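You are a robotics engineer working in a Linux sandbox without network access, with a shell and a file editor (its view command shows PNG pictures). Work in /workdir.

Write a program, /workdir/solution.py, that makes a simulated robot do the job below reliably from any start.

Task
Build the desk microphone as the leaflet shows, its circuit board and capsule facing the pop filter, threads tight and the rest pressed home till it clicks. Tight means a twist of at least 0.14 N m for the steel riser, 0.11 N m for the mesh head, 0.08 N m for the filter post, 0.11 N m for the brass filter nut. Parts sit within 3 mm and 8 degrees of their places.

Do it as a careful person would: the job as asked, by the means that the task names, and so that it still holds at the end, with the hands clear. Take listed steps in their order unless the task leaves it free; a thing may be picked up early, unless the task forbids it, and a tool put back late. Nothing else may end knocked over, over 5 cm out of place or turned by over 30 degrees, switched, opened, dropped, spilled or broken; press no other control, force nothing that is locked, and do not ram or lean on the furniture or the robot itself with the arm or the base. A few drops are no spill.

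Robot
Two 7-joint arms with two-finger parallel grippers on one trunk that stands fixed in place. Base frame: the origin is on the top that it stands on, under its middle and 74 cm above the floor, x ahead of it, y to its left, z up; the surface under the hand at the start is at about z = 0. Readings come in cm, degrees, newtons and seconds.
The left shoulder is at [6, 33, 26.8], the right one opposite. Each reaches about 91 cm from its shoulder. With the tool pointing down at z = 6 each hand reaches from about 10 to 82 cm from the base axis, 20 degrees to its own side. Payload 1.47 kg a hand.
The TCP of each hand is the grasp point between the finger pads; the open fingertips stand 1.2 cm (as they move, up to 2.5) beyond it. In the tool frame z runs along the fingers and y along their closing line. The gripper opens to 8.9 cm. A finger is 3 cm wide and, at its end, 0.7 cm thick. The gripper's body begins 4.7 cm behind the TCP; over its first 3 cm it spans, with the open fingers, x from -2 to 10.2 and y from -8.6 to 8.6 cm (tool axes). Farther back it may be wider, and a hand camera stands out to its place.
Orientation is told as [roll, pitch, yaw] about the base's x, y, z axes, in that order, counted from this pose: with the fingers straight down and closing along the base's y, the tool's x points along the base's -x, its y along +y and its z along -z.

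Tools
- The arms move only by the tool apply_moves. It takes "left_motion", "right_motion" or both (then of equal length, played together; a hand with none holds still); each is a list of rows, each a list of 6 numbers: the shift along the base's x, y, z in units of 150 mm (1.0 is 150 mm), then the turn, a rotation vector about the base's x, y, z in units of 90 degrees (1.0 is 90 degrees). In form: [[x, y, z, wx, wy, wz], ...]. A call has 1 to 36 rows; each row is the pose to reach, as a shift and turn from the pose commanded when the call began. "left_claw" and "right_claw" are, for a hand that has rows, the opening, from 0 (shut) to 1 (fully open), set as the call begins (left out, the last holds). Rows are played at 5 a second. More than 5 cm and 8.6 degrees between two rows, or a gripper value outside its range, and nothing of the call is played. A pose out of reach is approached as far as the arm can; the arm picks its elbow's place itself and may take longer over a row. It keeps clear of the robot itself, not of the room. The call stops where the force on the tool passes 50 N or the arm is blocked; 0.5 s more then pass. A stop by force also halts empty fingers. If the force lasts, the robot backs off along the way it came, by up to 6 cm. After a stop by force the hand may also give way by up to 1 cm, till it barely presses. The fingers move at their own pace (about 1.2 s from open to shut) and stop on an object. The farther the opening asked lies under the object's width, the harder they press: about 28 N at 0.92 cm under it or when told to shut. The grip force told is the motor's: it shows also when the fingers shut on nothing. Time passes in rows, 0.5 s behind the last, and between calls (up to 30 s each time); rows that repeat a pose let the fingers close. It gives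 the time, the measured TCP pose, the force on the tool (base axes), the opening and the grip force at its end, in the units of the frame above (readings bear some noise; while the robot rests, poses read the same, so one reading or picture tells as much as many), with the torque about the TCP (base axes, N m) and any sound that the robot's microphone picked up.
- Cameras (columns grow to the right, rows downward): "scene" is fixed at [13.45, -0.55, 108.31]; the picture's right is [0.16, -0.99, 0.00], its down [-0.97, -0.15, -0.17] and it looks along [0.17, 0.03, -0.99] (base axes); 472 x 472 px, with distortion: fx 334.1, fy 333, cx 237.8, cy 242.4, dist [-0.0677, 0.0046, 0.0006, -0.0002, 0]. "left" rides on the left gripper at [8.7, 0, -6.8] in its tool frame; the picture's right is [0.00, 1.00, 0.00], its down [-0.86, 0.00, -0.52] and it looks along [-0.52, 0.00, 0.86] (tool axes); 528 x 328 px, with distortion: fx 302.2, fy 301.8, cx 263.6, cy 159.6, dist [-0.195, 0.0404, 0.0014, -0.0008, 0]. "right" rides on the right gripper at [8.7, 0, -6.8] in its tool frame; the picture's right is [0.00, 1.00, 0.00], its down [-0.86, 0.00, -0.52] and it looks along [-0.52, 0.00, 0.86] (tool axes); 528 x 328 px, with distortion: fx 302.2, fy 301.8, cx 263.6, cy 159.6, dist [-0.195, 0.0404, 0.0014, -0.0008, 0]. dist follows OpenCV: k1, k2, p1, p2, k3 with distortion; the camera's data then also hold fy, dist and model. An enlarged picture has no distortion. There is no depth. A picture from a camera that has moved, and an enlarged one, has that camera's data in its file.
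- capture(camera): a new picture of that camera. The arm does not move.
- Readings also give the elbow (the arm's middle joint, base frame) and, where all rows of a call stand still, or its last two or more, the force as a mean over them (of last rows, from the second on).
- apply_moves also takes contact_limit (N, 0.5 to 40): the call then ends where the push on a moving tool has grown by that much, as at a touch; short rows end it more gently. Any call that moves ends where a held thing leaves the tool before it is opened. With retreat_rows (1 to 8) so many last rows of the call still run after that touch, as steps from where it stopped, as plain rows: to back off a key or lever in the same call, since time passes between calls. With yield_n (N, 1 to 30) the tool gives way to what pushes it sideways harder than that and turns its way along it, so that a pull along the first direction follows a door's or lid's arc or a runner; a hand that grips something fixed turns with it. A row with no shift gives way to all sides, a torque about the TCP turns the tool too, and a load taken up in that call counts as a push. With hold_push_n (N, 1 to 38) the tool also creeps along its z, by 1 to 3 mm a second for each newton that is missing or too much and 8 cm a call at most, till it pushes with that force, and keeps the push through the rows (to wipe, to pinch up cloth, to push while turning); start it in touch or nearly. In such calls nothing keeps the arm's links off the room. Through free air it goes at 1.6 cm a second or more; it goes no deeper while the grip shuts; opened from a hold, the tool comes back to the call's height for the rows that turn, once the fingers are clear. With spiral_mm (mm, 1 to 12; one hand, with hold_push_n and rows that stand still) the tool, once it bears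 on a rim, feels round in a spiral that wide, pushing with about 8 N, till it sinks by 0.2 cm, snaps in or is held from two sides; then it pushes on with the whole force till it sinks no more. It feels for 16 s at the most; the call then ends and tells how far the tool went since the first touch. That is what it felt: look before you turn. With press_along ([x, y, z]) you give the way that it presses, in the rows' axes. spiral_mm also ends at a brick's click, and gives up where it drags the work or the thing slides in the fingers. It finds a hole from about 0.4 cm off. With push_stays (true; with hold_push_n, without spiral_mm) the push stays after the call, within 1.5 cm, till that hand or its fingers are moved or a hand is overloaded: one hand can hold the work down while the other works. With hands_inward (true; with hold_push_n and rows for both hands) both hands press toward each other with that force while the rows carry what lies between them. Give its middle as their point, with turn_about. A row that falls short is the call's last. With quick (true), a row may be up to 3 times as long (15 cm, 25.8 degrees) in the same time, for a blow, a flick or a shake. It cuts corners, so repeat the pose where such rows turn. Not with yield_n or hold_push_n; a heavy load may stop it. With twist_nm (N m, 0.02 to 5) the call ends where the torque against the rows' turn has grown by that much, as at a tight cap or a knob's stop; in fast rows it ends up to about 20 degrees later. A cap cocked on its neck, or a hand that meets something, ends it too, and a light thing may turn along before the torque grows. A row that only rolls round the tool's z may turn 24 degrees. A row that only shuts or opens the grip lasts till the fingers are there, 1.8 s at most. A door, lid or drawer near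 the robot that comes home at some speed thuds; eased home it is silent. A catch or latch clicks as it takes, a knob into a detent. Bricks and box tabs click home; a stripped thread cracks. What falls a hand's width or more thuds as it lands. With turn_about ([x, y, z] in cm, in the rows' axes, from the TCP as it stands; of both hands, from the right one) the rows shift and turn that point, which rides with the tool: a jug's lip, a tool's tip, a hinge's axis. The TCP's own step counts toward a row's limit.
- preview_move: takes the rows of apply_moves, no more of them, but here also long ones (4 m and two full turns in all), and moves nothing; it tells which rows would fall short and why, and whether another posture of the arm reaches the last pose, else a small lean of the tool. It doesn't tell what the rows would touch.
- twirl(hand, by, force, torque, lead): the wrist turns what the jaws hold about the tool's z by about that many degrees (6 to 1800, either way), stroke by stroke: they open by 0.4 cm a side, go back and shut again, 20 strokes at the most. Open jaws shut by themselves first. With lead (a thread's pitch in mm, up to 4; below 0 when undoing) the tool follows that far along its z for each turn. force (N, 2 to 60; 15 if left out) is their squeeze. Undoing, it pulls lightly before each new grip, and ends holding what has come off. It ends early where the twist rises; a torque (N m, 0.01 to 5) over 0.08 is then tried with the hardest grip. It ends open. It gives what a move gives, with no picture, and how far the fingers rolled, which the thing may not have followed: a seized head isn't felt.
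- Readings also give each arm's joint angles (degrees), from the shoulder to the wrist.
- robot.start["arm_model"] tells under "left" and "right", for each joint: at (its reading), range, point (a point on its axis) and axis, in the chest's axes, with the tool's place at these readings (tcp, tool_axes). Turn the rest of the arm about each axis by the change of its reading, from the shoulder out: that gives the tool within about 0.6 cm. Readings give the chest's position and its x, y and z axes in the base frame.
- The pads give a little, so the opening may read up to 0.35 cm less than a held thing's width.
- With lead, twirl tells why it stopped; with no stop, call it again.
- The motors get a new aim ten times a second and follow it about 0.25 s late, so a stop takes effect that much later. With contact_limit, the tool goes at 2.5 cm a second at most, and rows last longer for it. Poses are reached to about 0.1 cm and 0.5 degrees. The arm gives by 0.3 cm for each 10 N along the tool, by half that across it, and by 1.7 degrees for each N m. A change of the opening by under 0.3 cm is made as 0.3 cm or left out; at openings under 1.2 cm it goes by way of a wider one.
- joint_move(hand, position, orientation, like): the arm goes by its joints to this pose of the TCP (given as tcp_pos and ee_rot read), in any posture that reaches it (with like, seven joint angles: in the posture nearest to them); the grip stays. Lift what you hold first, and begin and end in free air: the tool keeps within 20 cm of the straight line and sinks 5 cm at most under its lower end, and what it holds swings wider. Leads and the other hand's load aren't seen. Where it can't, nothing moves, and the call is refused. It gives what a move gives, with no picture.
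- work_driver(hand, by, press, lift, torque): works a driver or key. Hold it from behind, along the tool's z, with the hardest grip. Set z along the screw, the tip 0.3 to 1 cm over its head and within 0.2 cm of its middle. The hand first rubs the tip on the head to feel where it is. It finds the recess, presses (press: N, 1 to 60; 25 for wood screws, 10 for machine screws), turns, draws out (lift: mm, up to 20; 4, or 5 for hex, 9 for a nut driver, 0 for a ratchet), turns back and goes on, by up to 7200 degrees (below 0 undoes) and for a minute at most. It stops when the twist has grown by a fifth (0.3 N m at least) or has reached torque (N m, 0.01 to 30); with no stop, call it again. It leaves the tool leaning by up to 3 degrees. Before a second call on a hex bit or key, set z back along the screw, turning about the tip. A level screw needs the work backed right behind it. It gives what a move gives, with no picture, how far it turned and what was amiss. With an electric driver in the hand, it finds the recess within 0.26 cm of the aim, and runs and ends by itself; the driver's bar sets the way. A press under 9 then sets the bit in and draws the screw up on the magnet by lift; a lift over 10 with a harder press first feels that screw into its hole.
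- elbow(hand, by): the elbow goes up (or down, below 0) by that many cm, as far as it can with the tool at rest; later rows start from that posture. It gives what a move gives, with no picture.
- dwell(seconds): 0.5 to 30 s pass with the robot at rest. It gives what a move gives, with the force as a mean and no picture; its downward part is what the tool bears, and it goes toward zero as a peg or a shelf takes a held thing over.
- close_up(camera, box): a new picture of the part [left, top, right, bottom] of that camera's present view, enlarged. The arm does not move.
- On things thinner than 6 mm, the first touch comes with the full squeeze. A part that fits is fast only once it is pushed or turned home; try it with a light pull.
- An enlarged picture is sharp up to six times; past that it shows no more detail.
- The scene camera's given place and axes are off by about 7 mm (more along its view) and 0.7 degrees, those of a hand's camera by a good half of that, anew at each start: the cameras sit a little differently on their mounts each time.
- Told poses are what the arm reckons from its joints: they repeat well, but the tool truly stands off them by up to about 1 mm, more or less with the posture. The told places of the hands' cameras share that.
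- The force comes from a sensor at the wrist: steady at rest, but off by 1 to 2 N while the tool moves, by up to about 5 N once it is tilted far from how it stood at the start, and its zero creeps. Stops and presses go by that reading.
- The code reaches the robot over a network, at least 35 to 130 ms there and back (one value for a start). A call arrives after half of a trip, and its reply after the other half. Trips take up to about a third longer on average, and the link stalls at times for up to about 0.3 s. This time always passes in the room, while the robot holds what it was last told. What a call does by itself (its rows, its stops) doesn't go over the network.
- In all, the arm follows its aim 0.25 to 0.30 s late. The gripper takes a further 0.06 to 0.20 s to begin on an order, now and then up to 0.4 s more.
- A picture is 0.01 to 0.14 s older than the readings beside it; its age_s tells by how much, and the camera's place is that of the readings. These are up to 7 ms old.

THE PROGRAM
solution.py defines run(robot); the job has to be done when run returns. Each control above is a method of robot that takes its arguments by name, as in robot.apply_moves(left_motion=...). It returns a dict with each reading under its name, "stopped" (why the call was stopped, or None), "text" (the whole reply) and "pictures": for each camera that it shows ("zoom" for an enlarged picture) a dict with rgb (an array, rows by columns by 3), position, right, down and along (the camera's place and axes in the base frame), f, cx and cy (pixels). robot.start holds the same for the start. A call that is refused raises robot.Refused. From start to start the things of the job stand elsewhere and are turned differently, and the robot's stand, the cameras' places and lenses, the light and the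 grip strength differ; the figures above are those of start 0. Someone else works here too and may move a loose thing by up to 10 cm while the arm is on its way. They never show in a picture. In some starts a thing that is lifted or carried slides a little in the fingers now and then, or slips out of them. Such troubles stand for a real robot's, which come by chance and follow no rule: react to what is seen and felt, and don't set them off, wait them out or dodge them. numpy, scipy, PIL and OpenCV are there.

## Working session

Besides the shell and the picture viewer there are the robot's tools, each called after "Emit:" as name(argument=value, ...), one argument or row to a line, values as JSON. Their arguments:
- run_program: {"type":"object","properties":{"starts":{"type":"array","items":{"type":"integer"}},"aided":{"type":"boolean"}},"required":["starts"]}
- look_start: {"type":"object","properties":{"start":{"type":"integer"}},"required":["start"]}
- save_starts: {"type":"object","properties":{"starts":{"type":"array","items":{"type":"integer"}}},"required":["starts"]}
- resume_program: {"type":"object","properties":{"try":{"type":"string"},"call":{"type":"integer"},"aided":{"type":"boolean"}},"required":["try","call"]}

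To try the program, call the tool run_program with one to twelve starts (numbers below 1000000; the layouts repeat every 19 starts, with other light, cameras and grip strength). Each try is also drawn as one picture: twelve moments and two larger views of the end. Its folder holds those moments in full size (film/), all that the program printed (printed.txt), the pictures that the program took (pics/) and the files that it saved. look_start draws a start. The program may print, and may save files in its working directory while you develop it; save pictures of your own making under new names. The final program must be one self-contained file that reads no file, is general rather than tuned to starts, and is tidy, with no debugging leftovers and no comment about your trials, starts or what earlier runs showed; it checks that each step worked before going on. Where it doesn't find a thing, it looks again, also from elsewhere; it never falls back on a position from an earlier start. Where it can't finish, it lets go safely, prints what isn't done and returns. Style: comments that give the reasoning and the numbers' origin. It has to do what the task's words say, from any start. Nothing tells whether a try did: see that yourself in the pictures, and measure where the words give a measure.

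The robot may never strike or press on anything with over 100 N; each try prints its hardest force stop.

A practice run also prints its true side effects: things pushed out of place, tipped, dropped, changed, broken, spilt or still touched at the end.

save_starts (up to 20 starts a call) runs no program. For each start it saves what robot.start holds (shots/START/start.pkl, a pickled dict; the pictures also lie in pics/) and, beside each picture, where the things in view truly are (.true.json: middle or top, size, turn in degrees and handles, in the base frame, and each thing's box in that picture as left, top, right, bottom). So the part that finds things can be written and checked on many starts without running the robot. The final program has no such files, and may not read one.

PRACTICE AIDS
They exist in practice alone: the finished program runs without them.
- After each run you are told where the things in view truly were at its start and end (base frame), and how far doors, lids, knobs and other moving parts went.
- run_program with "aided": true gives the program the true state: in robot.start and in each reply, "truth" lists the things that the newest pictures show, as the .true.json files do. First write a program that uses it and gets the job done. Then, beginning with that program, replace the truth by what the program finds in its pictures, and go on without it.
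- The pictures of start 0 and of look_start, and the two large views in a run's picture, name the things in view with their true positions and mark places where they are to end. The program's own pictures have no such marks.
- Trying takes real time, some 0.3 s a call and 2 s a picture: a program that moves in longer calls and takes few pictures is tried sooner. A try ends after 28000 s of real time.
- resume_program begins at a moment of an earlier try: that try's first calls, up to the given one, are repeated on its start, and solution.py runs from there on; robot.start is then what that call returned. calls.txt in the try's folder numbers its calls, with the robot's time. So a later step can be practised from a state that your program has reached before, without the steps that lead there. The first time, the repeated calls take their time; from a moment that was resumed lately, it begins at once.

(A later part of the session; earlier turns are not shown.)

```bash
cd /workdir && cat src/j_bench.py src/k_plan.py
```

```text
# ======================================================================================
# The bench: what is known to stand where, and the looking that keeps this true.
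# ======================================================================================
LEAST_MERIT = 0.65      # see recognise: a true reading scores 0.75 or more,
SURE_MERIT = 1.1        # and a false one less than this

# Camera places, and the tool's yaw and pitch, for the left hand; the right one mirrors them. At a pitch of 31
# the camera looks straight down. The first looks back along the leaflet's slope; the first three together
# show all of the bench ahead; the others show it again with the fingers elsewhere, and behind the arm's column.
LOOKOUTS = [((70, 22, 46), 180, 10), ((42, 48, 56), 180, 31), ((24, 20, 56), 0, 31), ((44, 4, 48), 180, 31),
            ((16, 60, 50), 0, 31), ((32, 46, 48), 0, 31), ((56, 42, 48), 180, 31), ((20, 4, 48), 0, 31), ((62, 12, 52), 180, 31)]


def thickness(mask):
    """For each pixel of a mask, its distance from the mask's border."""
    return cv2.distanceTransform(mask.astype(np.uint8), cv2.DIST_L2, 5)


def patches_of(mask):
    count, labels = cv2.connectedComponents(mask.astype(np.uint8))
    areas = np.bincount(labels.ravel())
    return (labels == k for k in range(1, count) if areas[k] > 20)


class Bench:
    def __init__(self, robot):
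        self.hands = [Hand(robot, side) for side in ('left', 'right')]
        self.foot = Part('foot')
        self.loose = [Part(name) for name in ORDER[1:]]
        self.seats = {}         # the parts that are built in, with their poses in the foot's axes
        self.clutter = Clutter()

    def unheld(self, parts):
        return [part for part in parts if not any(hand.load and hand.load.part is part for hand in self.hands)]

    def standing(self):
        return [part for part in self.unheld([self.foot] + self.loose) if part.T is not None]

    def missing(self):
        return [part for part in [self.foot] + self.loose if part.T is None and part.last_seen is not None]

    def foot_yaw(self):
        return heading(self.foot.T[:3, 0])

    def built_in(self, part):
        self.loose.remove(part)
        self.seats[part] = pose([*STEPS[part.name].xy, STEPS[part.name].home])
        self.foot.solids = self.foot.solids + moved(part.solids, self.seats[part])

    def things(self, hand, without=()):
        """What this hand has to keep clear of while the other one is parked."""
        places = [(part, part.T) for part in self.standing()]
        places += [(part, self.foot.T @ seat) for part, seat in self.seats.items() if self.foot.T is not None]
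        found = [balls(apply(T, part.cloud), 0.15) for part, T in places if part not in without]
        for each in self.hands:
            base = each.chain.shoulder * [1, 1, 0]      # the robot keeps 7 cm from an arm's flange, 6 from its column
            found += [balls([base], 7.0), rod(base, each.chain.shoulder, 6.0)]
            if each is not hand:
                joints = each.chain.forward(each.rest[1])[0]
                found += [rod(joints[1], joints[3], 8), rod(joints[3], joints[6], 8)]
        return np.vstack(found + [MAST, self.clutter.balls])

    # ---- moves of an empty hand
    def withdraw(self, hand):
        if hand.gripping and not hand.load:     # a step has broken off with the jaws on something that stays
            hand.jaws(hand.opening + 1.2)
        if hand.height < HIGH - 1:
            ways = ways_up(hand.chain, hand.q, hand.T, hand_shape(hand.opening, hand.load), self.things(hand))
            poses = next((poses for poses, _ in ways if hand.can_follow(poses)), None)
            if poses:
                return hand.follow(poses)
            try:
                hand.rise(HIGH - hand.height)
            except Setback:     # the robot's own body is in the way, so draw the hand in first
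                hand.go(shifted(hand.T, 0.3 * (hand.stance(0)[0] - hand.T)[:3, 3]), contact_limit=5)
                raise
        return None

    def park(self, hand):
        if not hand.parked:
            self.withdraw(hand)
            hand.jump(*hand.rest)
            hand.parked = True

    def ready(self, hand):
        """Parks the other hand, and lifts this one to where it may swing."""
        for other in self.hands:
            if other is not hand:
                self.park(other)
        self.withdraw(hand)
        if hand.opening < FULL_OPENING - 0.5:
            hand.jaws(FULL_OPENING)     # out of the camera's way

    # ---- looking
    def survey(self):
        """Both cameras are calibrated and look the whole bench over."""
        for hand in self.hands:
            hand.rise(max(0, HIGH + 4 - hand.height))
        for hand in self.hands:
            calibrated = False
            for lookout in LOOKOUTS[:3]:
                if self.go_to_lookout(hand, *lookout):
                    calibrated = calibrated or hand.calibrate()
                    self.look(hand)

    def search(self):
        """Looks for what is missing, first near where it was last seen, then everywhere and more closely."""
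        for eager in (False, True):
            left = [(hand, *lookout) for hand in self.hands for lookout in (LOOKOUTS if eager else LOOKOUTS[1:5])]
            while left and self.missing():
                near = self.missing()[0].last_seen
                left.sort(key=lambda item: np.linalg.norm((np.multiply(item[1], [1, item[0].outward, 1]) - near)[:2]))
                hand = left[0][0]
                if self.go_to_lookout(*left.pop(0)):
                    self.look(hand, eager)
                    if self.foot.T is not None and self.missing():
                        self.look_on_plate(hand)
        for part in self.missing():
            part.last_seen = None

    def go_to_lookout(self, hand, place, yaw, pitch):
        """Returns whether the hand got there."""
        R = tool_axes(yaw, pitch)
        T = pose(np.multiply(place, [1, hand.outward, 1]) - R @ TOLD_MOUNT[:3, 3], R)
        self.ready(hand)
        with suppress(Setback):
            hand.jump(T, hand.postures(T)[0])
        return alike(hand.T, T, 1.5, 5)

    def look(self, hand, eager=False):
        """Checks the known parts in a wide picture, and examines whatever else stands on the bench."""
        view = hand.view()
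        scale = view.scale(view.at_height(view.centre, 0))
        colours = Colours(view, hand.cast, scale)
        for part in self.standing():
            core = thickness(view.cover(part.solids, part.T)) > 0.45 * scale
            if core.any() and view.shows(view.project(apply(part.T, part.corners))).mean() > 0.7 \
                    and not self.behind_column(view.eye, part.centre()):
                bare = colours.bench[core].mean()       # polished steel may mirror the bench, so look closer
                steel = part.name not in HUES and part is not self.foot
                if bare > (0.06 if part is self.foot else 0.15) and not self.confirm(hand, part, [part]) \
                        and (bare > 0.6 or not steel):
                    part.lose()
        examined = np.zeros_like(view.blocked)
        while True:
            known = np.any([view.cover(part.solids, part.T, 0.6 * scale) for part in self.standing()] + [0 * examined], 0)
            blob, parts = self.next_blob(view, colours, scale, known, examined, eager)
            if blob is None:
                break
            rows, columns = np.nonzero(blob)
            low, high = np.array([columns.min(), rows.min()]), np.array([columns.max(), rows.max()])
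            outline = [view.at_height(pixel, 0) for pixel in (low, high, (low[0], high[1]), (high[0], low[1]))]
            spread = np.clip(max(high - low) / scale / 2 - 1.5, 1.0, 4.0)
            found = self.identify(hand, parts, outline, view.at_height((low + high) / 2, 0), spread)
            taken = view.cover(found.solids, found.T, 1.2 * scale) if found else blob
            examined |= taken if (taken & blob & ~examined).any() else blob
        # Small patches amid the bench are parts and their shadows; they hide no clutter.
        free = colours.bench | known
        for patch in patches_of(~free & ~view.blocked):
            if patch.sum() < 60 * scale ** 2 and not (patch[[0, -1]].any() or patch[:, [0, -1]].any()):
                free |= patch
        self.clutter.carve(view, thickness(free | view.blocked) > 0.4 * scale,
                           thickness(~(colours.pale | view.blocked)) > 3.5 * scale)     # its drawings are narrower

    def behind_column(self, eye, point):
        """Whether an arm's column hides the point. It mirrors the bench, and so would pass for that."""
        line = np.linspace(eye, point, 30)
        columns = [hand.chain.shoulder[:2] for hand in self.hands]
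        return cdist(line[line[:, 2] < 36, :2], columns).min() < 7

    def next_blob(self, view, colours, scale, known, examined, eager):
        """The unexplained patch that is most likely a part, and the parts that it could be."""
        unknown = ~(colours.bench | view.blocked | known)
        core = thickness(unknown) > 3.6 * scale        # only the foot is thicker than 7 cm
        best = 0.25 if eager else 0.75, None, None
        if self.foot.T is None:
            for patch in patches_of(core & ~examined):
                if 12 < patch.sum() / scale ** 2 < 120 and self.in_reach(view, patch):
                    return thickness(~patch) < 3.6 * scale, [self.foot]
        whole = thickness(np.pad(~view.blocked, 1))[1:-1, 1:-1] > 2
        for patch in patches_of(unknown & ~examined & (thickness(~core) > 4.2 * scale)):
            if 1.2 < patch.sum() / scale ** 2 < 110 and (colours.evidence[patch] > 0.9).sum() > 0.3 * scale ** 2 \
                    and (eager or whole[patch].all()) and self.in_reach(view, patch):
                around = thickness(~patch)
                alone = (colours.bench | known)[(around > 0.3 * scale) & (around < 1.0 * scale)].mean()
                best = max(best, (alone, patch, self.unheld(self.loose)), key=lambda item: item[0])
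        return best[1:] if best[2] else (None, None)

    def in_reach(self, view, patch):
        p = view.at_height(np.argwhere(patch).mean(0)[::-1], 0)
        return 0 < p[0] < 76 and abs(p[1]) < 72 and all(np.linalg.norm((p - hand.chain.shoulder)[:2]) > 7 for hand in self.hands)

    def identify(self, hand, parts, outline, at, spread, expected=None):
        """Which of the parts stands within this outline, going by an enlarged picture; its pose is noted.
        The point at lies on what it rests on."""
        view, on_plate = hand.view(outline, 1.8), at[2] > PLATE / 2 and self.foot.T is not None
        for other in self.standing():
            if other is not expected:
                solids = [LETTERING] + other.solids[1:] if on_plate and other is self.foot else other.solids
                view.blocked |= view.cover(solids, other.T, 0.15 * view.scale(at))
        if on_plate:
            view.plate = view.cover(self.foot.solids[:1], self.foot.T)
        readings = recognise(parts, view, hand.cast, at, spread, expected)
        for merit, part, T in sorted(readings, key=lambda reading: -reading[0] - 0.15 * (reading[1].T is None)):
            # It takes a better reading to move a known part, or to put one back to where it wasn't found before.
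            least = LEAST_MERIT + 0.1 * sum(np.linalg.norm(part.centre(T) - place) < 4 for place in part.vacated)
            if part.T is not None:
                least = LEAST_MERIT if part is expected else np.clip(part.merit - 0.1, 0.85, SURE_MERIT)
            if merit > least and (not on_plate or view.plate[view.cover(part.solids, T)].any()):
                part.T, part.merit = T, merit
                return part
        return None

    def look_on_plate(self, hand):
        """A part that has got away may have come to rest on the foot."""
        corners = apply(self.foot.T, self.foot.corners)
        if hand.lens.shows(hand.lens.project(apply(inv(hand.T @ hand.mount), corners))).mean() > 0.5:
            self.identify(hand, self.missing(), corners, self.foot.centre() * [1, 1, 0] + PLATE * Z, 9.0)

    def confirm(self, hand, part, rivals):
        """Measures a known part anew. Returns whether it is still there, and isn't one of its rivals after all."""
        eye, centre = hand.T @ hand.mount[:, 3], part.centre()
        at = centre + (centre - eye[:3]) * (centre[2] - part.floor()) / (eye[2] - centre[2])    # the ground right behind it
        return self.identify(hand, rivals, apply(part.T, part.corners), at, 1.2, part) is part

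    def check(self, hand):
        """Looks whether everything still stands as it did when the move under way was planned."""
        before = [(part, part.centre()) for part in self.standing()]
        self.look(hand)
        for part, centre in before:
            if part.T is None or np.linalg.norm(part.centre() - centre) > 1.2:
                raise Moved(f'the {part.name} has been moved')


# ======================================================================================
# The leaflet's steps, and how each part is held and carried.
# ======================================================================================
# Heights are those of the part's underside over the bench, and were felt with the part in the hand.
#   home: built in;  sits: gone in, before it is pressed or screwed;  rim: the top of what it goes onto;
#   sight: from here the camera sees that top under the part;
#   width: of the part between the jaws;  tips: the fingertips' height over its underside.
# A part that snaps is held just over a shoulder: the fingers slide at about the force that it takes.
Step = namedtuple('Step', 'xy home sits rim sight width tips')
MAIN = (0, 0)
STEPS = {
    'riser': Step(MAIN, 1.6, 2.15, 2.7, 5.3, 2.2, 1.5),
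    'mount': Step(MAIN, 5.62, 5.75, 6.6, 10.8, 4.6, 1.6),
    'frame': Step(MAIN, 7.27, 7.38, 8.11, 13.6, 3.2, 2.7),
    'board': Step(MAIN, 9.77, 9.77, 13.87, 16.9, 1.6, 0.2),
    'sleeve': Step(MAIN, 9.27, 9.27, 13.87, 18.9, 4.04, 2.5),
    'deck': Step(MAIN, 13.87, 14.0, 14.27, 19.3, 3.28, 0.85),
    'capsule': Step(MAIN, 15.87, 16.0, 16.67, 19.7, 0.9, 1.2),
    'ring': Step(MAIN, 14.57, 14.57, 19.7, 21.2, 4.16, 0.12),
    'head': Step(MAIN, 15.17, 15.5, 19.7, 22.2, 4.0, 2.5),
    'post': Step(POST_XY, 1.6, 1.95, 2.4, 6.8, 1.35, 9.9),
    'filter': Step(POST_XY, 13.75, 13.75, 16.0, 21.5, 0.56, 3.9),
    'nut': Step(POST_XY, 14.9, 15.4, 16.0, 18.7, 2.0, 0.55),
}
SNAPS = ('mount', 'frame', 'deck', 'capsule')       # the other plain parts have no catch, and lie home by their weight

# turn: degrees till it seats;  stroke: the longest one;  rate: N m for each degree from there on (all felt by hand);
# tight: the task's twist;  goal: the twist aimed at, half as much again, which is about what the fingers can bear.
Thread = namedtuple('Thread', 'turn stroke rate tight goal')
THREADS = {'riser': Thread(1060, 150, 0.01, 0.14, 0.2), 'head': Thread(1060, 150, 0.02, 0.11, 0.18),
           'post': Thread(1060, 150, 0.01, 0.08, 0.18), 'nut': Thread(2160, 60, 0.015, 0.11, 0.16)}

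# Where a part that is out of upright is taken to be turned: a stretch of even width near its balance point.
WAISTS = {'riser': (0, 0, 2.6), 'mount': (0, 0, 0.9), 'frame': (0, 0, 1.25), 'board': (0, 0, 2.8),
          'sleeve': (0, 0, 2.5), 'deck': (0, 0, 1.2), 'capsule': (0, 0, 2.45), 'ring': (0, 0, 0.3),
          'head': (0, 0, 3.0), 'post': (0, 0, 5.0), 'filter': (0, -5.62, 4.38), 'nut': (0, 0, 0.9)}
STEEPEST = 66           # degrees of the tool's pitch on the bench; at 68 its cable guard touches
LEAST_SLACK = 0.8       # cm by which the jaws are at least wider than a part as they pass it

# A way to take a part: the tool's pose, the opening on the part, the part's axes when it is put down again.
Grip = namedtuple('Grip', 'T width R merit')


def hold_of(name):
    """The tool's pose in a part's axes when it is held from above to be built in. The jaws lie on the
    frame's rails, and on the faces of the board, the capsule and the filter (there near its balance point)."""
    step = STEPS[name]
    return pose([0, -4.83 * (name == 'filter'), step.tips + tip_reach(step.width)],
                tool_axes(-90 * (name in ('board', 'capsule', 'filter'))))


def building_grips(part):
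    return [Grip(part.T @ spin @ hold_of(part.name), STEPS[part.name].width, part.T[:3, :3], 0) for spin in part.spins()]


def side_grip(part, point, R, turn=0, drop=0.0):
    """The grip with the tool's axes R on this point of a part that is then pitched by turn; None if there is none.
    The point comes as far inside the pads as it can with the fingertips off the bench, both when the part is
    taken and when it is let go, so high over the bench as drop."""
    pitch = rot(R[:, 1], turn)
    after = part.resting(pitch @ part.T[:3, :3], drop * Z)
    aside, deep = (a.ravel() for a in np.mgrid[-1.3:1.31:0.1, 0.1:1.55:0.05])
    merit = np.minimum(np.minimum(deep, 1.55 - np.abs(aside)), 1.0) + 0.02 * (deep - np.abs(aside))
    floor = 1.2 * part.floor()      # the plate's height is less sure than the bench's
    for axes, height in ((R, point[2] - floor), (pitch @ R, apply(after @ inv(part.T), point)[2])):
        merit[height - axes[2, 0] * aside + axes[2, 2] * deep - 1.55 * abs(axes[2, 0]) < 0.1] = 0
    best = merit.argmax()
    local = (apply(part.T, part.points) - point) @ R + [aside[best], 0, -deep[best]]
    across = local[(np.abs(local[:, 0]) < 1.55) & (local[:, 2] < 0) & (local[:, 2] > -4), 1]
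    if merit[best] < 0.1 or len(across) == 0 or np.ptp(across) > FULL_OPENING - LEAST_SLACK - 0.2:
        return None
    width = np.ptp(across)
    T = pose(point + R @ [-aside[best], across.min() + width / 2, deep[best] - tip_reach(width)], R)
    if gap(T, hand_shape(width + LEAST_SLACK), balls(apply(part.T, part.cloud), 0)) < 0.1:
        return None
    return Grip(T, width, after[:3, :3], 3 * merit[best])


def turning_grips(part):
    """The hand leans toward the part's top as it takes it, and the other way as it puts it down upright.
    A part that is upside down gets as far as lying, and is then taken again."""
    tilt, grips = part.tilt(), []
    point = apply(part.T, WAISTS[part.name])
    point[2] += 0.25 * (point[2] < part.floor() + 0.8)      # the rim of a flat disc is held in its upper half
    tops = range(0, 360, 30) if tilt > 175 else [heading(part.T[:3, 2])]
    if part.name in EITHER_END:
        tops = [tops[0], tops[0] + 180]
    ways = {(np.clip(round(tilt) - pitch, 0, 35), STEEPEST, 0.0) for pitch in (45, 60, STEEPEST)}
    if part.height < 1.5 and tilt > 70:         # so flat that it is let go just over the bench, and tips the rest of the way
        ways = [(12, STEEPEST, 0.6), (20, STEEPEST, 0.8)] if tilt > 175 else [(10, 60, 0.4), (20, 52, 0.4)]
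    for top in tops:
        for lean, pitch, drop in ways:
            turn = min(tilt, lean + pitch)
            grip = side_grip(part, point, tool_axes(top + 180, -lean), turn, drop)
            if grip:
                grips.append(grip._replace(merit=grip.merit - 0.05 * (tilt - turn) - 0.01 * (turn - lean)))
    return grips


def shifting_grips(part):
    """Any way to take a part just to put it down elsewhere: also by its ends, with the hand leaning, or with the
    edges of the pads."""
    if part.tilt() < 5:
        height = part.floor() + min(STEPS[part.name].tips + 0.9, part.height - 0.1)
        holds = [part.T @ spin @ hold_of(part.name) for spin in part.spins()]
        places = [(T[:3, 3] * [1, 1, 0] + Z * height, yaw_of(T) + half)
                  for T in holds[::1 + (len(holds) > 2)] for half in (0, 180)[:1 + (part.name == 'filter')]]
    else:
        waist, top = apply(part.T, WAISTS[part.name]), heading(part.T[:3, 2])
        waist[2] += 0.25 * (waist[2] < part.floor() + 0.8)
        places = [(waist, top), (waist, top + 180), (part.centre(), top + 90), (part.centre(), top - 90)]
    grips = [(side_grip(part, point + aside * level(yaw), tool_axes(yaw, pitch)),
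              abs(pitch) / 20 + 2 * abs(aside) + (k > 1 and part.tilt() > 5))
             for k, (point, yaw) in enumerate(places) for pitch in (0, -20, 20, -35, 40) for aside in (0, -1, 1)]
    return [grip._replace(merit=-cost) for grip, cost in grips if grip]


def next_grips(part):
    return building_grips(part) if part.tilt() < 5 else turning_grips(part)


def seat_goals(bench, hand, load):
    """The ways to build the held part in, best first. Each is a list of the tool's poses: for sighting
    the target, at home, and along the stroke of a thread."""
    part, step = load.part, STEPS[load.part.name]
    beneath = [built for built in bench.seats if STEPS[built.name].xy == step.xy and built.name != 'filter']
    things = bench.things(hand, [part, bench.foot] + beneath)
    shape = hand_shape(step.width + 1.0)
    # The filter is squared later on, so it may go on askew where the wrist is at its limit.
    spins = [pose(R=rot(Z, angle)) for angle in (0, 12, -12)] if part.name == 'filter' else part.spins()
    homes = [bench.foot.T @ pose([*step.xy, step.home]) @ spin @ inv(load.G) for spin in spins]
    sights = [shifted(T, Z * (step.sight - step.home)) for T in homes]
    rooms = np.array([gap(T, shape, things) for T in homes])
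    longest = THREADS[part.name].stroke // SPIN if part.name in THREADS else 0
    options = []
    for k in np.flatnonzero(rooms > 0.1):
        if is_clear(way(sights[k], homes[k]), shape, things, 0.0):
            for steps in {longest, longest * 2 // 3, longest // 2, longest // 3}:
                stroke = np.arange(k, k - steps - 1, -1) % len(homes)       # clockwise, seen from above
                if rooms[stroke].min() > 0.1:
                    merit = min(rooms[stroke].min(), 2.5) + 0.3 * steps - 3 * (part.name == 'filter' and k > 0)
                    options.append((merit, [sights[k]] + [homes[i] for i in stroke]))
    return [poses for _, poses in sorted(options, key=lambda option: -option[0])]


def bench_goals(bench, hand, load):
    """The ways to put the held part down, on free spots from which it can be taken further."""
    part, things = load.part, bench.things(hand, [load.part])
    low = things[things[:, 2] < 25]
    spots = np.mgrid[20:57:3.0, -45:46:3.0, 0:1].reshape(3, -1).T
    free = ((cdist(spots[:, :2], low[:, :2]) - low[:, 3]).min(1) - part.size / 2).clip(max=7)
    # The spot should suit this arm, and the one that is to take the part on to the foot.
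    onward = np.array([each.strain(spots) + each.strain(bench.foot.T[:3, 3]) for each in bench.hands])
    cost = (hand.strain(spots) + onward.min(0) - free + 0.05 * np.linalg.norm(spots - part.centre(), axis=1)
            + 0.3 * (22 - np.linalg.norm(spots - bench.foot.centre(), axis=1)).clip(min=0))
    shape, tried = hand_shape(load.width + 1.6), []

    def suits(rest, builder):
        T, trial = rest @ inv(load.G), copy.copy(part)
        trial.T = part.righted(rest)
        return gap(T, shape, things) > 1.0 and hand.postures(T) and any(
            gap(then.T, hand_shape(then.width + 1.6), things) > 1.0 and builder.postures(then.T) for then in next_grips(trial))

    for k in np.argsort(cost):
        if free[k] < 1.5 or len(tried) >= 12 or any(np.linalg.norm(spots[k] - spot) < 6 for spot in tried):
            continue
        tried.append(spots[k])
        # A hand that leans far keeps clear of its joints' limits when it points across the arm.
        outward = heading(spots[k] - hand.chain.shoulder)
        rests = sorted((part.resting(rot(Z, yaw) @ load.R, spots[k]) for yaw in range(0, 360, 20)),
                       key=lambda rest: abs(abs(wrap(yaw_of(rest @ inv(load.G)) - outward)) - 80))
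        for rest in islice((rest for rest in rests if suits(rest, bench.hands[onward[:, k].argmin()])), 6):
            yield [shifted(rest, 2.5 * Z) @ inv(load.G), rest @ inv(load.G)]


def routes(bench, chain, start, end, out, long_way):
    """Ways from start to end, bent aside by out where those are in tight places. The hand is upright while it
    travels. Those come first that stay low till they are beside the foot, since a fall from there does no harm."""
    lifts = (4, 8, 13, 19, 26, 33)[int(max(angle_between(T[:3, 2], -Z) for T in (start, end)) > 10):]
    climbs = [(lift, True) for lift in lifts if lift < 14 and start[2, 3] + lift < end[2, 3] - 4]
    for lift, stay_low in climbs + [(lift, False) for lift in lifts]:
        A = shifted(start, Z * lift + out * roomward(chain, start))
        B = shifted(end, Z * max(2, A[2, 3] - end[2, 3]) + out * roomward(chain, end))
        corners = [upright(B), B, shifted(end, 2 * Z), end]
        if stay_low:
            line = np.linspace(B[:3, 3], A[:3, 3], 40)
            beside = next((p for p in line if np.linalg.norm((p - bench.foot.centre())[:2]) > 15), line[-1])
            corners[:0] = [pose([*beside[:2], T[2, 3]], corners[0][:3, :3]) for T in (A, B)]
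        travel = round_column(chain, [upright(A)] + way(upright(A), corners[0], long_way=long_way))
        yield through(shifted(start, 2 * Z), A, upright(A)) + travel + through(*corners)


def carry_ways(bench, hand, q, start, load, goals, effort=40):
    """Clear ways from start to the goals, each with its goal."""
    things = bench.things(hand, [load.part])
    shape, shoulder = hand_shape(load.width, load), hand.chain.shoulder
    lifted = shifted(start, 2 * Z)
    for goal in goals:
        end = goal[0]
        yaw = wrap(yaw_of(end) - yaw_of(start))
        swing = wrap(heading(end[:3, 3] - shoulder) - heading(start[:3, 3] - shoulder))
        for long_way in (False, True):
            wrist = q[6] + hand.outward * (yaw - 360 * np.sign(yaw) * long_way - swing - np.array([0, SPIN * (len(goal) - 2)]))
            if np.abs(wrist).max() > 180:
                continue
            for out in (0, 10):
                ways = routes(bench, hand.chain, start, end, out, long_way)
                for poses in islice((poses for poses in ways if is_clear([lifted] + poses, shape, things)), 2):
                    if traced(hand.chain, q, poses + goal[1:], things) is not None:
                        yield way(start, lifted, 1.0) + poses, goal
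                        break
            effort -= 1
        if effort <= 0:
            return


# back: from the grip to where the hand last looks;  descent: from a high pose, taken in the posture q, down to there;
# approach: from there to the grip;  onward: the ways in which the part can then be carried, as carry_ways gives them
Plan = namedtuple('Plan', 'part grips hand grip opening back descent q approach onward')


def approaches(part, grip):
    """The part is looked at once more from 7 cm back: with the tool upright, or else leaning as it will grip."""
    top = apply(part.T, part.corners)[:, 2].max()
    back = Z * max(7, top + 4.5 - grip.T[2, 3])
    yield back, upright(shifted(grip.T, back))
    if angle_between(grip.T[:3, 2], -Z) > 10:
        for back in (grip.T[:3, 2] * back[2] / grip.T[2, 2], back):
            yield back, shifted(grip.T, back)


def plan_taking(bench, part, grips, goals, wary=25):
    """The hand and the grip with which a part can be taken and brought to one of the goals; None if none can.
    Grips within so many degrees as wary of one that has failed are left out."""
    options, candidates = [], grips(part)
    for hand in bench.hands:
        things = bench.things(hand, [part])
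        burden = (0.3 * (hand.strain(part.centre()) + hand.strain(bench.foot.T[:3, 3]))
                  + 1.5 * sum(hand is other for other, _ in part.shunned))
        for grip in candidates:
            room = gap(grip.T, hand_shape(grip.width + LEAST_SLACK), things)
            if room > 0.15 and not any(hand is other and alike(grip.T, T, 1, wary) for other, T in part.shunned):
                for q in hand.postures(grip.T):
                    merit = min(room, 2.5) + grip.merit - burden - 0.004 * abs(q[6]) - 0.05 * max(0, 25 - hand.chain.margin(q))
                    options.append((merit, hand, things, grip, room, q))
    failures = dict.fromkeys(bench.hands, 0)
    for _, hand, things, grip, room, q in sorted(options, key=lambda option: -option[0]):
        opening = min(grip.width + np.clip(2 * room, LEAST_SLACK, 1.8), FULL_OPENING)
        shape, load = hand_shape(opening), Load(part, inv(grip.T) @ part.T, grip.width, grip.R)
        for back, eye in approaches(part, grip) if failures[hand] < 4 else ():
            rise = through(grip.T, shifted(grip.T, back), eye)
            q_eye = traced(hand.chain, q, rise, things) if is_clear([grip.T] + rise, shape, things, 0.0) else None
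            higher = q_eye is not None and next(ways_up(hand.chain, q_eye, eye, shape, things), None)
            if higher:
                if any(carry_ways(bench, hand, q, grip.T, load, goals(bench, hand, load), 14)):
                    return Plan(part, grips, hand, grip, opening, back, ([eye] + higher[0])[::-1], higher[1],
                                rise[::-1] + [grip.T], carry_ways(bench, hand, q, grip.T, load, goals(bench, hand, load)))
                failures[hand] += 1
                break
    return None
```

```bash
cd /workdir && cat src/c_parts.py src/f_find.py src/i_room.py
```

```text
# ======================================================================================
# The kit. All sizes were measured in enlarged pictures of the parts. A part's z is its
# axis as built in, and its origin is the middle of its underside.
# ======================================================================================
POST_XY = (7.8, 5.62)       # the small stud, from the big one, in the foot's axes
PLATE = 1.4                 # the height of the foot's plate
LETTERING = box((-0.1, 4.2), (-4.95, -3.5), (1.3, PLATE))       # the white name on it
FACING_X = rot(Y, 90)       # lays a disc's axis along x

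SOLIDS = {
    'foot': [Prism(rounded([(-3.5, -2.8, 2.7), (7.5, -3.0, 2.5), (8.0, 5.5, 2.0), (-3.1, 2.8, 3.1)]),
                   0.35, PLATE),
             Lathe([(0, 1.4), (0.5, 1.5), (0.5, 2.6), (0.4, 2.7), (0, 2.7)], unseen=(1, 2)),
             Lathe([(0, 1.4), (0.3, 1.5), (0.3, 2.32), (0.23, 2.4), (0, 2.4)], pose([*POST_XY, 0]),
                   unseen=(1, 2))],
    'riser': [Lathe([(0.6, 0), (1.1, 0), (1.1, 4), (0.6, 4), (0.6, 4.85), (0.45, 5), (0, 5), (0, 1.3),
                     (0.5, 1.3), (0.5, 0.1)], unseen=(8, 9))],
    'mount': [Lathe([(0, 0), (2.89, 0), (2.89, 1.48), (2.6, 1.48), (2.3, 1.0), (2.3, 2.49), (1.98, 2.49),
                     (1.98, 1.6), (0, 1.6)], unseen=(4,))],
    'frame': [Lathe([(0, 0), (1.8, 0), (1.95, 0.15), (1.95, 2), (1.7, 2), (1.7, 2.35), (1.57, 2.5), (0, 2.5)]),
              box((-0.4, 0.4), (1.1, 1.58), (2.5, 6.6)), box((-0.4, 0.4), (-1.58, -1.1), (2.5, 6.6))],
    'board': [box((-0.08, 0.08), (-1.3, 1.3), (0, 4)), box((-0.79, 0.79), (-0.79, 0.79), (0, 0.7)),
              box((-0.63, 0.63), (-0.55, 0.55), (0.7, 0.95)), box((-0.34, 0.34), (-0.59, 0.59), (2.35, 3.7))],
    'sleeve': [Lathe([(1.73, 0), (2.04, 0), (2.04, 5), (1.73, 5)])],
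    'deck': [Lathe([(0, 0), (1.7, 0), (1.7, 0.4), (2, 0.4), (2, 0.7), (1.65, 0.7), (1.65, 1.83), (1.5, 2),
                    (0.3, 2), (0.3, 2.7), (0.22, 2.8), (0, 2.8)], unseen=(2, 8, 9))],
    'capsule': [Lathe([(0.39, 0), (0.9, 0), (0.9, 0.91), (0, 0.91), (0, 0.8), (0.31, 0.8), (0.31, 0.1)],
                      unseen=(5, 6)),
                Lathe([(0, -0.46), (1.28, -0.46), (1.37, -0.37), (1.37, 0.37), (1.28, 0.46), (0, 0.46)],
                      pose([0, 0, 2.45], FACING_X))],
    'ring': [Lathe([(1.69, 0), (2.1, 0), (2.1, 0.6), (1.69, 0.6)])],
    'head': [Lathe([(1.72, 0), (2.03, 0), (2.03, 0.91), (2.03, 4.79), (1.93, 5.19), (1.34, 5.5), (0, 5.5),
                    (0, 5.1), (1.72, 4.9)], unseen=(8,))],
    'post': [Lathe([(0, 0), (1.38, 0), (1.38, 1.05), (0.65, 1.05), (0.65, 12.15), (0.25, 12.15), (0.25, 14.33),
                    (0.18, 14.4), (0, 14.4)], unseen=(6,))],
    'filter': [box((-1.09, 1.09), (-7.8, 1.1), (0, 1)),
               Lathe([(0, -0.05), (2.8, -0.05), (2.8, -0.3), (3.33, -0.3), (3.33, 0.3), (2.8, 0.3), (2.8, 0.05),
                      (0, 0.05)], pose([0, -5.62, 4.38], FACING_X)),
               Lathe([(0.3, 0.9), (0.31, 0.9), (0.31, 1)], unseen=(0, 1))],
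    'nut': [Lathe([(0.27, 0), (0.8, 0), (0.8, 0.37), (1.04, 0.37), (1.04, 1.4), (0.27, 1.4)], unseen=(2,))],
}
ORDER = list(SOLIDS)        # as the leaflet's steps 1 to 13

# Parts that aren't round, with the turns about their own z in which they can lie.
ROLLS = {'foot': (), 'frame': range(0, 180, 30), 'board': (0, 90), 'capsule': (0,), 'filter': (0, 180)}
PERIOD = {'frame': 180, 'board': 180, 'capsule': 180}       # these look the same after half a turn
SPIN = 10                                                   # round parts are tried in turns this far apart
EITHER_END = ('sleeve', 'ring')                             # plain tubes: either end may be up

# A coloured part's hue (see Colours), and the least share of its outline that shows it.
HUES = {'mount': ('red', 0.01), 'board': ('green', 0.15), 'sleeve': ('blue', 0.15), 'deck': ('orange', 0.2),
        'capsule': ('yellow', 0.03), 'ring': ('red', 0.12), 'nut': ('yellow', 0.1)}


class Part:
    """A part of the kit: its shape, the ways in which it can rest, and where it was last seen."""

    def __init__(self, name):
        self.name, self.solids = name, SOLIDS[name]
        self.T = None           # its pose; None while it is missing
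        self.merit = 0.0        # how well a picture showed it there
        self.last_seen = 40 * X     # where to begin looking for it; None once it has been sought in vain
        self.vacated = []       # where it has been expected in vain
        self.shunned = []       # the (hand, pose) of grips on it that have failed
        self.upsets = 0         # how often taking it was given up since something had moved
        self.corners = np.vstack([apply(s.place, s.corners()) for s in self.solids] + [np.zeros(3)])    # the foot has pads
        low, high = self.corners.min(0), self.corners.max(0)
        self.middle, self.size, self.height = (low + high) / 2, np.linalg.norm(high - low), high[2]
        grid = np.mgrid[tuple(slice(a + 0.01, b, 0.12) for a, b in zip(low, high))].reshape(3, -1).T
        filled = grid[np.any([s.contains(apply(inv(s.place), grid)) for s in self.solids], 0)]
        self.balance = filled.mean(0)
        self.points = np.vstack([apply(s.place, s.surface()) for s in self.solids] + [filled])
        # One of them in each 0.5 cm cube stands for it when the hand's room is checked.
        self.cloud = self.points[np.unique(np.floor(self.points / 0.5), axis=0, return_index=True)[1]]
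        self.rests = [np.eye(3)] + [R for roll in ROLLS.get(name, (0,)) for R in self.rests_at(roll)]

    def rests_at(self, roll):
        """It can rest on each side of its convex outline that has its balance point above it."""
        turn = rot(Z, roll)
        hull = cv2.convexHull((self.corners @ turn.T)[:, ::2].astype(np.float32))[:, 0]
        balance = (turn @ self.balance)[::2]
        for a, b in zip(hull, np.roll(hull, -1, 0)):
            along = unit(b - a)
            tilt = np.degrees(np.arctan2(along[1], along[0])) % 360
            rise = abs((balance - a) @ (along[::-1] * [1, -1]))
            # It has to stand a tip of 4 degrees; of 10 if it is upside down, where it could fall any way.
            steady = min((balance - a) @ along, (b - balance) @ along) > (0.07 if tilt < 179 else 0.17) * rise
            if steady and 5 < tilt < (170 if self.name in EITHER_END else 180.5) and (tilt < 179 or roll == 0):
                yield rot(Y, tilt) @ turn

    def resting(self, R, at):
        """Its pose when it rests, turned by R, with its middle above the point at."""
        p = at - R @ self.middle
        return pose([p[0], p[1], at[2] - (self.corners @ R[2]).min()], R)

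    def righted(self, T):
        """A plain tube that is upside down counts as upright."""
        return T @ pose(self.height * Z, rot(X, 180)) if self.name in EITHER_END and T[2, 2] < -0.5 else T

    def centre(self, T=None):
        return apply(self.T if T is None else T, self.middle)

    def tilt(self):
        return angle_between(self.T[:3, 2], Z)

    def floor(self):
        """The height of what it rests on: the bench, or the foot's plate."""
        return PLATE * (apply(self.T, self.corners)[:, 2].min() > PLATE / 2)

    def spins(self):
        """The turns about its own axis that leave it as it was."""
        step = PERIOD.get(self.name, 360 if self.name in ROLLS else SPIN)
        return [pose(R=rot(Z, angle)) for angle in range(0, 360, step)]

    def lose(self, near=None):
        if near is None:
            near = self.centre()
            self.vacated.append(near)
        self.last_seen, self.T = near, None


# ======================================================================================
# Telling the parts from the bench, and from each other.
# ======================================================================================
BENCH_TINT = np.array([-0.42, -0.19])   # the blue mat's log(R/B) and log(G/B) under white light


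def tint_of(rgb, blur):
    logs = np.log(cv2.GaussianBlur(rgb.astype(np.float32), (0, 0), blur) + 6)
    return logs[..., :2] - logs[..., 2:]


def colour_cast(view):
    """By how much this camera and the light shift all colours; the mat fills most of a wide picture."""
    tint = tint_of(view.rgb, 3)[view.rgb[..., 2] > 60]
    return np.median(tint[tint[:, 0] < np.percentile(tint[:, 0], 10) + 0.2], 0) - BENCH_TINT


class Colours:
    """What a picture's pixels show, at about the given number of pixels per cm."""

    def __init__(self, view, cast, scale, shrink=1.0):
        self.shrink = shrink
        rgb, blocked, plate = (cv2.resize(a.astype(np.uint8), None, fx=shrink, fy=shrink, interpolation=cv2.INTER_AREA)
                               for a in (view.rgb, view.blocked, view.plate & ~view.blocked))
        tint = tint_of(rgb, 0.8) - cast
        strength, hue = np.linalg.norm(tint, axis=2), np.degrees(np.arctan2(tint[..., 1], tint[..., 0])) % 360
        vivid = (strength > 0.35) & (blocked == 0)
        self.hues = {'red': vivid & ((hue < 16) | (hue > 320)), 'orange': vivid & (hue > 14) & (hue < 35),
                     'yellow': vivid & (hue > 33) & (hue < 65), 'green': vivid & (hue > 80) & (hue < 175),
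                     'blue': vivid & (hue > 195) & (hue < 230) & (strength > 0.72)}
        # The bench is a wide stretch that is blue and without edges; so is the plate, but grey. Shade keeps their tints.
        plate = plate > 0
        if plate.any():
            tint[plate] += BENCH_TINT - np.median(tint[plate], 0)
        off = np.linalg.norm(tint - BENCH_TINT, axis=2)
        light = np.log(cv2.GaussianBlur(rgb.astype(np.float32).mean(2), (0, 0), 1.0) + 10)
        smooth = np.hypot(cv2.Sobel(light, -1, 1, 0), cv2.Sobel(light, -1, 0, 1)) / 8 < 0.04
        plain = ((off < 0.24) & smooth & (blocked == 0)).astype(np.uint8)
        _, labels, stats, _ = cv2.connectedComponentsWithStats(plain, connectivity=4)
        wide = stats[:, cv2.CC_STAT_AREA] > 14 * scale ** 2      # more than fits inside the ring
        wide[0] = False
        self.bench = wide[labels] | ((cv2.dilate(wide[labels].astype(np.uint8), disc(1)) > 0) & (off < 0.24))
        for ground in (plate, ~plate):
            if (self.bench & ground).any():
                light[ground] -= np.median(light[self.bench & ground])
        self.pale = (light > -0.1) & ~(self.bench | self.hues['yellow'] | self.hues['orange'])      # paper: 0.35
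        # Evidence of a thing, from -1 to 1. Sharp shadows and mirrored blue say next to nothing.
        sure = np.maximum((off - 0.12) / 0.15, (light - 0.2) / 0.15)
        shade = np.clip((-light - 0.15) / 0.5, 0, 0.7)
        self.evidence = np.where(self.bench, shade - 1, np.clip(sure, 0.25, 1)).astype(np.float32) * (blocked == 0)

    def place(self, patches):
        return [(patch + 0.5) * self.shrink - 0.5 for patch in patches]

    def suits(self, name, mask):
        """Whether the pixels under the mask have the colours of that part."""
        shares = {hue: where[mask].mean() for hue, where in self.hues.items()}
        hue, least = HUES.get(name, (None, 0))
        foreign = sum(share for other, share in shares.items() if other != hue)
        return shares.get(hue, 0) >= least and foreign < (0.25 if hue is None else 0.35 + shares[hue])


def stencil(patches, shape, rim):
    """1 inside a shape and -0.5 in a rim around it: a thing must fill it and end with it."""
    inside = paint(patches, shape)
    return (1.5 * inside - 0.5 * cv2.dilate(inside, disc(rim))).astype(np.float32)


def guesses(part, view, colours, at, spread):
    """Poses within spread of the point at whose outlines match the picture best."""
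    scale = view.scale(at) * colours.shrink
    rim, slack = max(2, round(0.35 * scale)), int(spread * scale) + 1
    border = int(part.size * scale * 1.5) + slack + rim
    evidence = cv2.copyMakeBorder(colours.evidence, *[border] * 4, cv2.BORDER_CONSTANT, value=0)
    found = []
    for k, rest in enumerate(part.rests):
        upright = abs(rest[2, 2]) > 0.999
        span = PERIOD.get(part.name, 360 * (part.name in ROLLS)) if upright else 360
        for yaw in np.arange(0, span or 1, 10 if part.size > 9 else 15):
            R = rot(Z, yaw) @ rest
            rise = part.centre(part.resting(R, at))[2]
            below = view.at_height(view.project(at), rise) * [1, 1, 0] + Z * at[2]
            T = part.resting(R, below)
            patches = colours.place(view.outline(part.solids, T))
            low = np.floor(np.vstack(patches).min(0)).astype(int) - rim - 1
            size = np.ceil(np.vstack(patches).max(0)).astype(int) + rim + 2 - low
            (left, top), (right, bottom) = low + border - slack, low + size + border + slack
            if min(left, top) < 0 or right > evidence.shape[1] or bottom > evidence.shape[0]:
                continue
            shape = stencil([patch - low for patch in patches], size[::-1], rim)
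            _, merit, _, best = cv2.minMaxLoc(cv2.matchTemplate(evidence[top:bottom, left:right], shape, cv2.TM_CCORR))
            middle = part.centre(T)
            move = view.at_height(view.project(middle) + (np.array(best) - slack) / colours.shrink, middle[2]) - middle
            found.append((merit, merit / np.abs(shape).sum(), k, yaw, shifted(T, move)))
    found.sort(key=lambda guess: -guess[0])
    kept = []
    for merit, share, k, yaw, T in found:
        if share > 0.25 and merit > 0.7 * found[0][0] and len(kept) < 8 \
                and all(k != k2 or abs(wrap(yaw - yaw2)) > 25 for k2, yaw2, _ in kept) \
                and sum(k == k2 for k2, _, _ in kept) < 4:
            kept.append((k, yaw, T))
    return [T for _, _, T in kept]


def edges_of(solids, view, others=()):
    """What fit_edges needs to draw a shape for this view, with a point for every five pixels."""
    return view, lambda T: visible_edges(solids, T, view.eye, max(0.08, 5 / view.scale(T[:3, 3])), others)


def on_bench(part, T):
    """The ways in which a resting part can differ from the pose T."""
    lying = abs(T[2, 2]) < 0.999
    turns = [15 * Z * (lying or part.name in ROLLS), 15 * T[:3, 2] * (lying and part.name == 'frame')]
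    return freedom([X, Y], turns)


def recognise(parts, view, cast, at, spread, expected=None):
    """The (merit, part, pose) of every reading of what this picture shows near the point at."""
    def covered(part, T):
        return paint(colours.place(view.outline(part.solids, T)), colours.bench.shape)

    readings = []
    shrink = min(1.0, (7 if min(part.size for part in parts) < 16 else 3) / view.scale(at))
    colours = Colours(view, cast, view.scale(at) * shrink, shrink)
    for part in parts:
        tries = [T for T in guesses(part, view, colours, at, spread) if colours.suits(part.name, covered(part, T) > 0)]
        for T in tries + [part.T] * (part is expected):
            sight = edges_of(part.solids, view)
            T = settle(sight, T, (X, Y), 0.7, Z, 20 * (part.name in ROLLS or abs(T[2, 2]) < 0.999))
            T, support = fit_edges([sight], T, on_bench(part, T))
            inside = covered(part, T)
            rim = cv2.dilate(inside, disc(3)) > cv2.dilate(inside, disc(1))
            if inside.any() and rim.any():
                contrast = (colours.evidence[inside > 0].mean() - colours.evidence[rim].mean()) / 2
                readings.append((support + contrast, part, T))
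    return sorted(readings, key=lambda reading: -reading[0])


# ======================================================================================
# What stands in the hand's way, as balls: rows of x, y, z and radius.
# ======================================================================================
ROOMY = 4.0         # cm: a gap counts no more for being wider than this
CELL = 1.5          # cm: the grid on which the leaflet, the bin and the like are mapped
LOW = 14.0          # only the pale leaflet is taller than this; the soldering station comes next, at 13.5
HIGH = 36.0         # the TCP's height for free moves: 10 cm over the tallest thing, the leaflet


def balls(points, radius):
    return np.c_[points, np.full(len(points), radius)]


def rod(a, b, radius):
    return balls(np.linspace(a, b, int(np.linalg.norm(np.subtract(a, b)) / (0.6 * radius)) + 2), radius)


# The scene camera's mast: foot, bracket and pole, measured in pictures.
MAST = np.vstack([rod((0, 0, 0), (0, 0, 4), 5.5), rod((-9, 0, 8), (5, 0, 8), 4.0), rod((0, 0, 10), (-6, 0, 70), 3.0)])


class Clutter:
    """The space ahead of the robot counts as filled until the bench has been seen through it."""

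    def __init__(self):
        self.cells = np.moveaxis(np.mgrid[26:86:CELL, -75:76:CELL, 1:28:CELL], 0, -1)
        self.filled = np.ones(self.cells.shape[:3], bool)
        self.balls = np.zeros((0, 4))

    def carve(self, view, bare, low):
        """The masks tell which pixels show the bare bench, and which show nothing taller than LOW."""
        cells = self.cells[self.filled]
        pixels = view.project(cells)
        seen = view.shows(pixels)
        at = tuple(pixels[seen].round().astype(int).T[::-1])
        seen[seen] = bare[at] | (low[at] & (cells[seen, 2] > LOW))
        self.filled[self.filled] = ~seen
        # Nothing floats, or stands out from its base by more than two cells.
        self.filled &= binary_dilation(self.filled[..., 0], np.ones((5, 5)))[..., None]
        for k in range(1, self.filled.shape[2]):
            self.filled[..., k] &= binary_dilation(self.filled[..., k - 1], np.ones((3, 3)))
        self.balls = balls(self.cells[self.filled & ~binary_erosion(self.filled, border_value=1)], 0.8 * CELL)


def gap(T, shape, things):
    """The least distance between the things and a hand at the pose T."""
    least = ROOMY
    for place, boxes in shape:
        local = apply(inv(T @ place), things[:, :3])
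        local[:, 1] = np.abs(local[:, 1])
        low, high, rounding = boxes[:, :3], boxes[:, 3:6], boxes[:, 6:]
        near = np.ones(len(things), bool)
        for k, (a, b) in enumerate(zip((low - rounding).min(0), (high + rounding).max(0))):
            near &= np.abs(local[:, k] - (a + b) / 2) < things[:, 3] + ROOMY + (b - a) / 2
        outside = np.maximum(np.maximum(low[:, None] - local[near], local[near] - high[:, None]), 0)
        least = (np.linalg.norm(outside, axis=2) - rounding - things[near, 3]).min(initial=least)
    return least


def headroom(T, shape):
    """How high over the bench the lowest point of a hand at the pose T is."""
    heights = []
    for place, boxes in shape:
        up = (T @ place)[2]
        sides = np.minimum(boxes[:, :3] * up[:3], boxes[:, 3:6] * up[:3])
        sides[:, 1] = -boxes[:, 4] * abs(up[1])
        heights.append(up[3] + (sides.sum(1) - boxes[:, 6]).min())
    return min(heights)


def is_clear(poses, shape, things, least=0.2):
    """Whether the way on from the first pose keeps its distance: the least at its ends, up to 1.2 cm between."""
    for k in sorted(range(1, len(poses)), key=lambda k: abs(k - len(poses) / 2)):
        to_end = min(np.linalg.norm(poses[k][:3, 3] - end[:3, 3]) for end in (poses[0], poses[-1]))
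        wanted = min(1.2, least + 0.08 * to_end)
        if headroom(poses[k], shape) < wanted - 0.4 or gap(poses[k], shape, things) < wanted:
            return False
    return True


def traced(chain, q, poses, things):
    """The posture after following the poses from q; None if the arm can't, or has no room."""
    things = things[things[:, 2] + things[:, 3] > 4]
    girths = np.r_[7.5, 7.5, np.full(11, 5.5)]      # the upper arm's and the forearm's radius, with 1 cm to spare
    for T in poses[::2] + poses[-1:]:
        before, q = q, chain.solve(T, q)
        if q is None or chain.margin(q) < JOINT_MARGIN or np.abs(q - before).max() > 45:
            return None
        joints, axes, _ = chain.forward(q)
        forearm = joints[4] + np.outer(np.arange(0, 31, 6), axes[4]) * np.sign(axes[4] @ (joints[3] - joints[4]))
        wrist = [forearm[:2] + side * axes[5] for side in (-5.5, 5.5)]      # its housing bulges along the sixth axis
        arm = np.vstack([np.linspace(joints[1], joints[3], 4)[2:], forearm, *wrist, joints[6] - 9 * T[:3, 2]])
        if arm[:, 2].min() < 7 or (cdist(things[:, :3], arm) - girths - things[:, 3:]).min() < 0:
            return None
    return q


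def upright(T):
    return pose(T[:3, 3], tool_axes(yaw_of(T)))


def through(*poses):
    """The way from the first pose through all the others. A pause at each keeps the arm from cutting the corner."""
    return [T for A, B in zip(poses, poses[1:]) if not alike(A, B, 0.01, 0.1) for T in way(A, B) + [B]]


def roomward(chain, T):
    """The level direction from T toward more room: off the arm's own column, off the robot, or off the leaflet."""
    off = (T[:3, 3] - chain.shoulder) * [1, 1, 0]
    return unit(off) if np.linalg.norm(off) < 20 else X * (int(T[0, 3] < 32) - int(T[0, 3] > 44))


def round_column(chain, poses):
    """The way through the poses, bent so that it stays 24 cm off the arm's own shoulder, if its ends do."""
    spans = [np.linalg.norm((T[:3, 3] - chain.shoulder)[:2]) for T in poses]
    least = min(24, spans[0], spans[-1])
    bent = [shifted(T, (T[:3, 3] - chain.shoulder) * [1, 1, 0] * max(0, least / span - 1)) for T, span in zip(poses, spans)]
    return [T for A, B in zip(bent, bent[1:]) for T in way(A, B)]


def ways_up(chain, q, T, shape, things):
    """Clear ways from T to where the hand may swing freely, each with the posture there. In a tight place,
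    a way leads out of that before the hand is raised; far from the shoulder, it leads toward that."""
    inward = (chain.shoulder - T[:3, 3]) * [0, 1, 0]
    for (up, out), share in product(((0, 0), (8, 0), (16, 0), (2, 8), (16, 10), (8, 16)), (0, 0.35)[:1 + (abs(inward[1]) > 35)]):
        bend = shifted(T, Z * np.clip(HIGH - T[2, 3], 0, up) + out * roomward(chain, T))
        top = np.maximum(bend[:3, 3] + share * inward, [22, -np.inf, HIGH])
        poses = through(T, bend, pose(top, tool_axes(yaw_of(T))))
        if is_clear([T] + poses, shape, things):
            q_top = traced(chain, q, poses, things)
            if q_top is not None:
                yield poses, q_top
```

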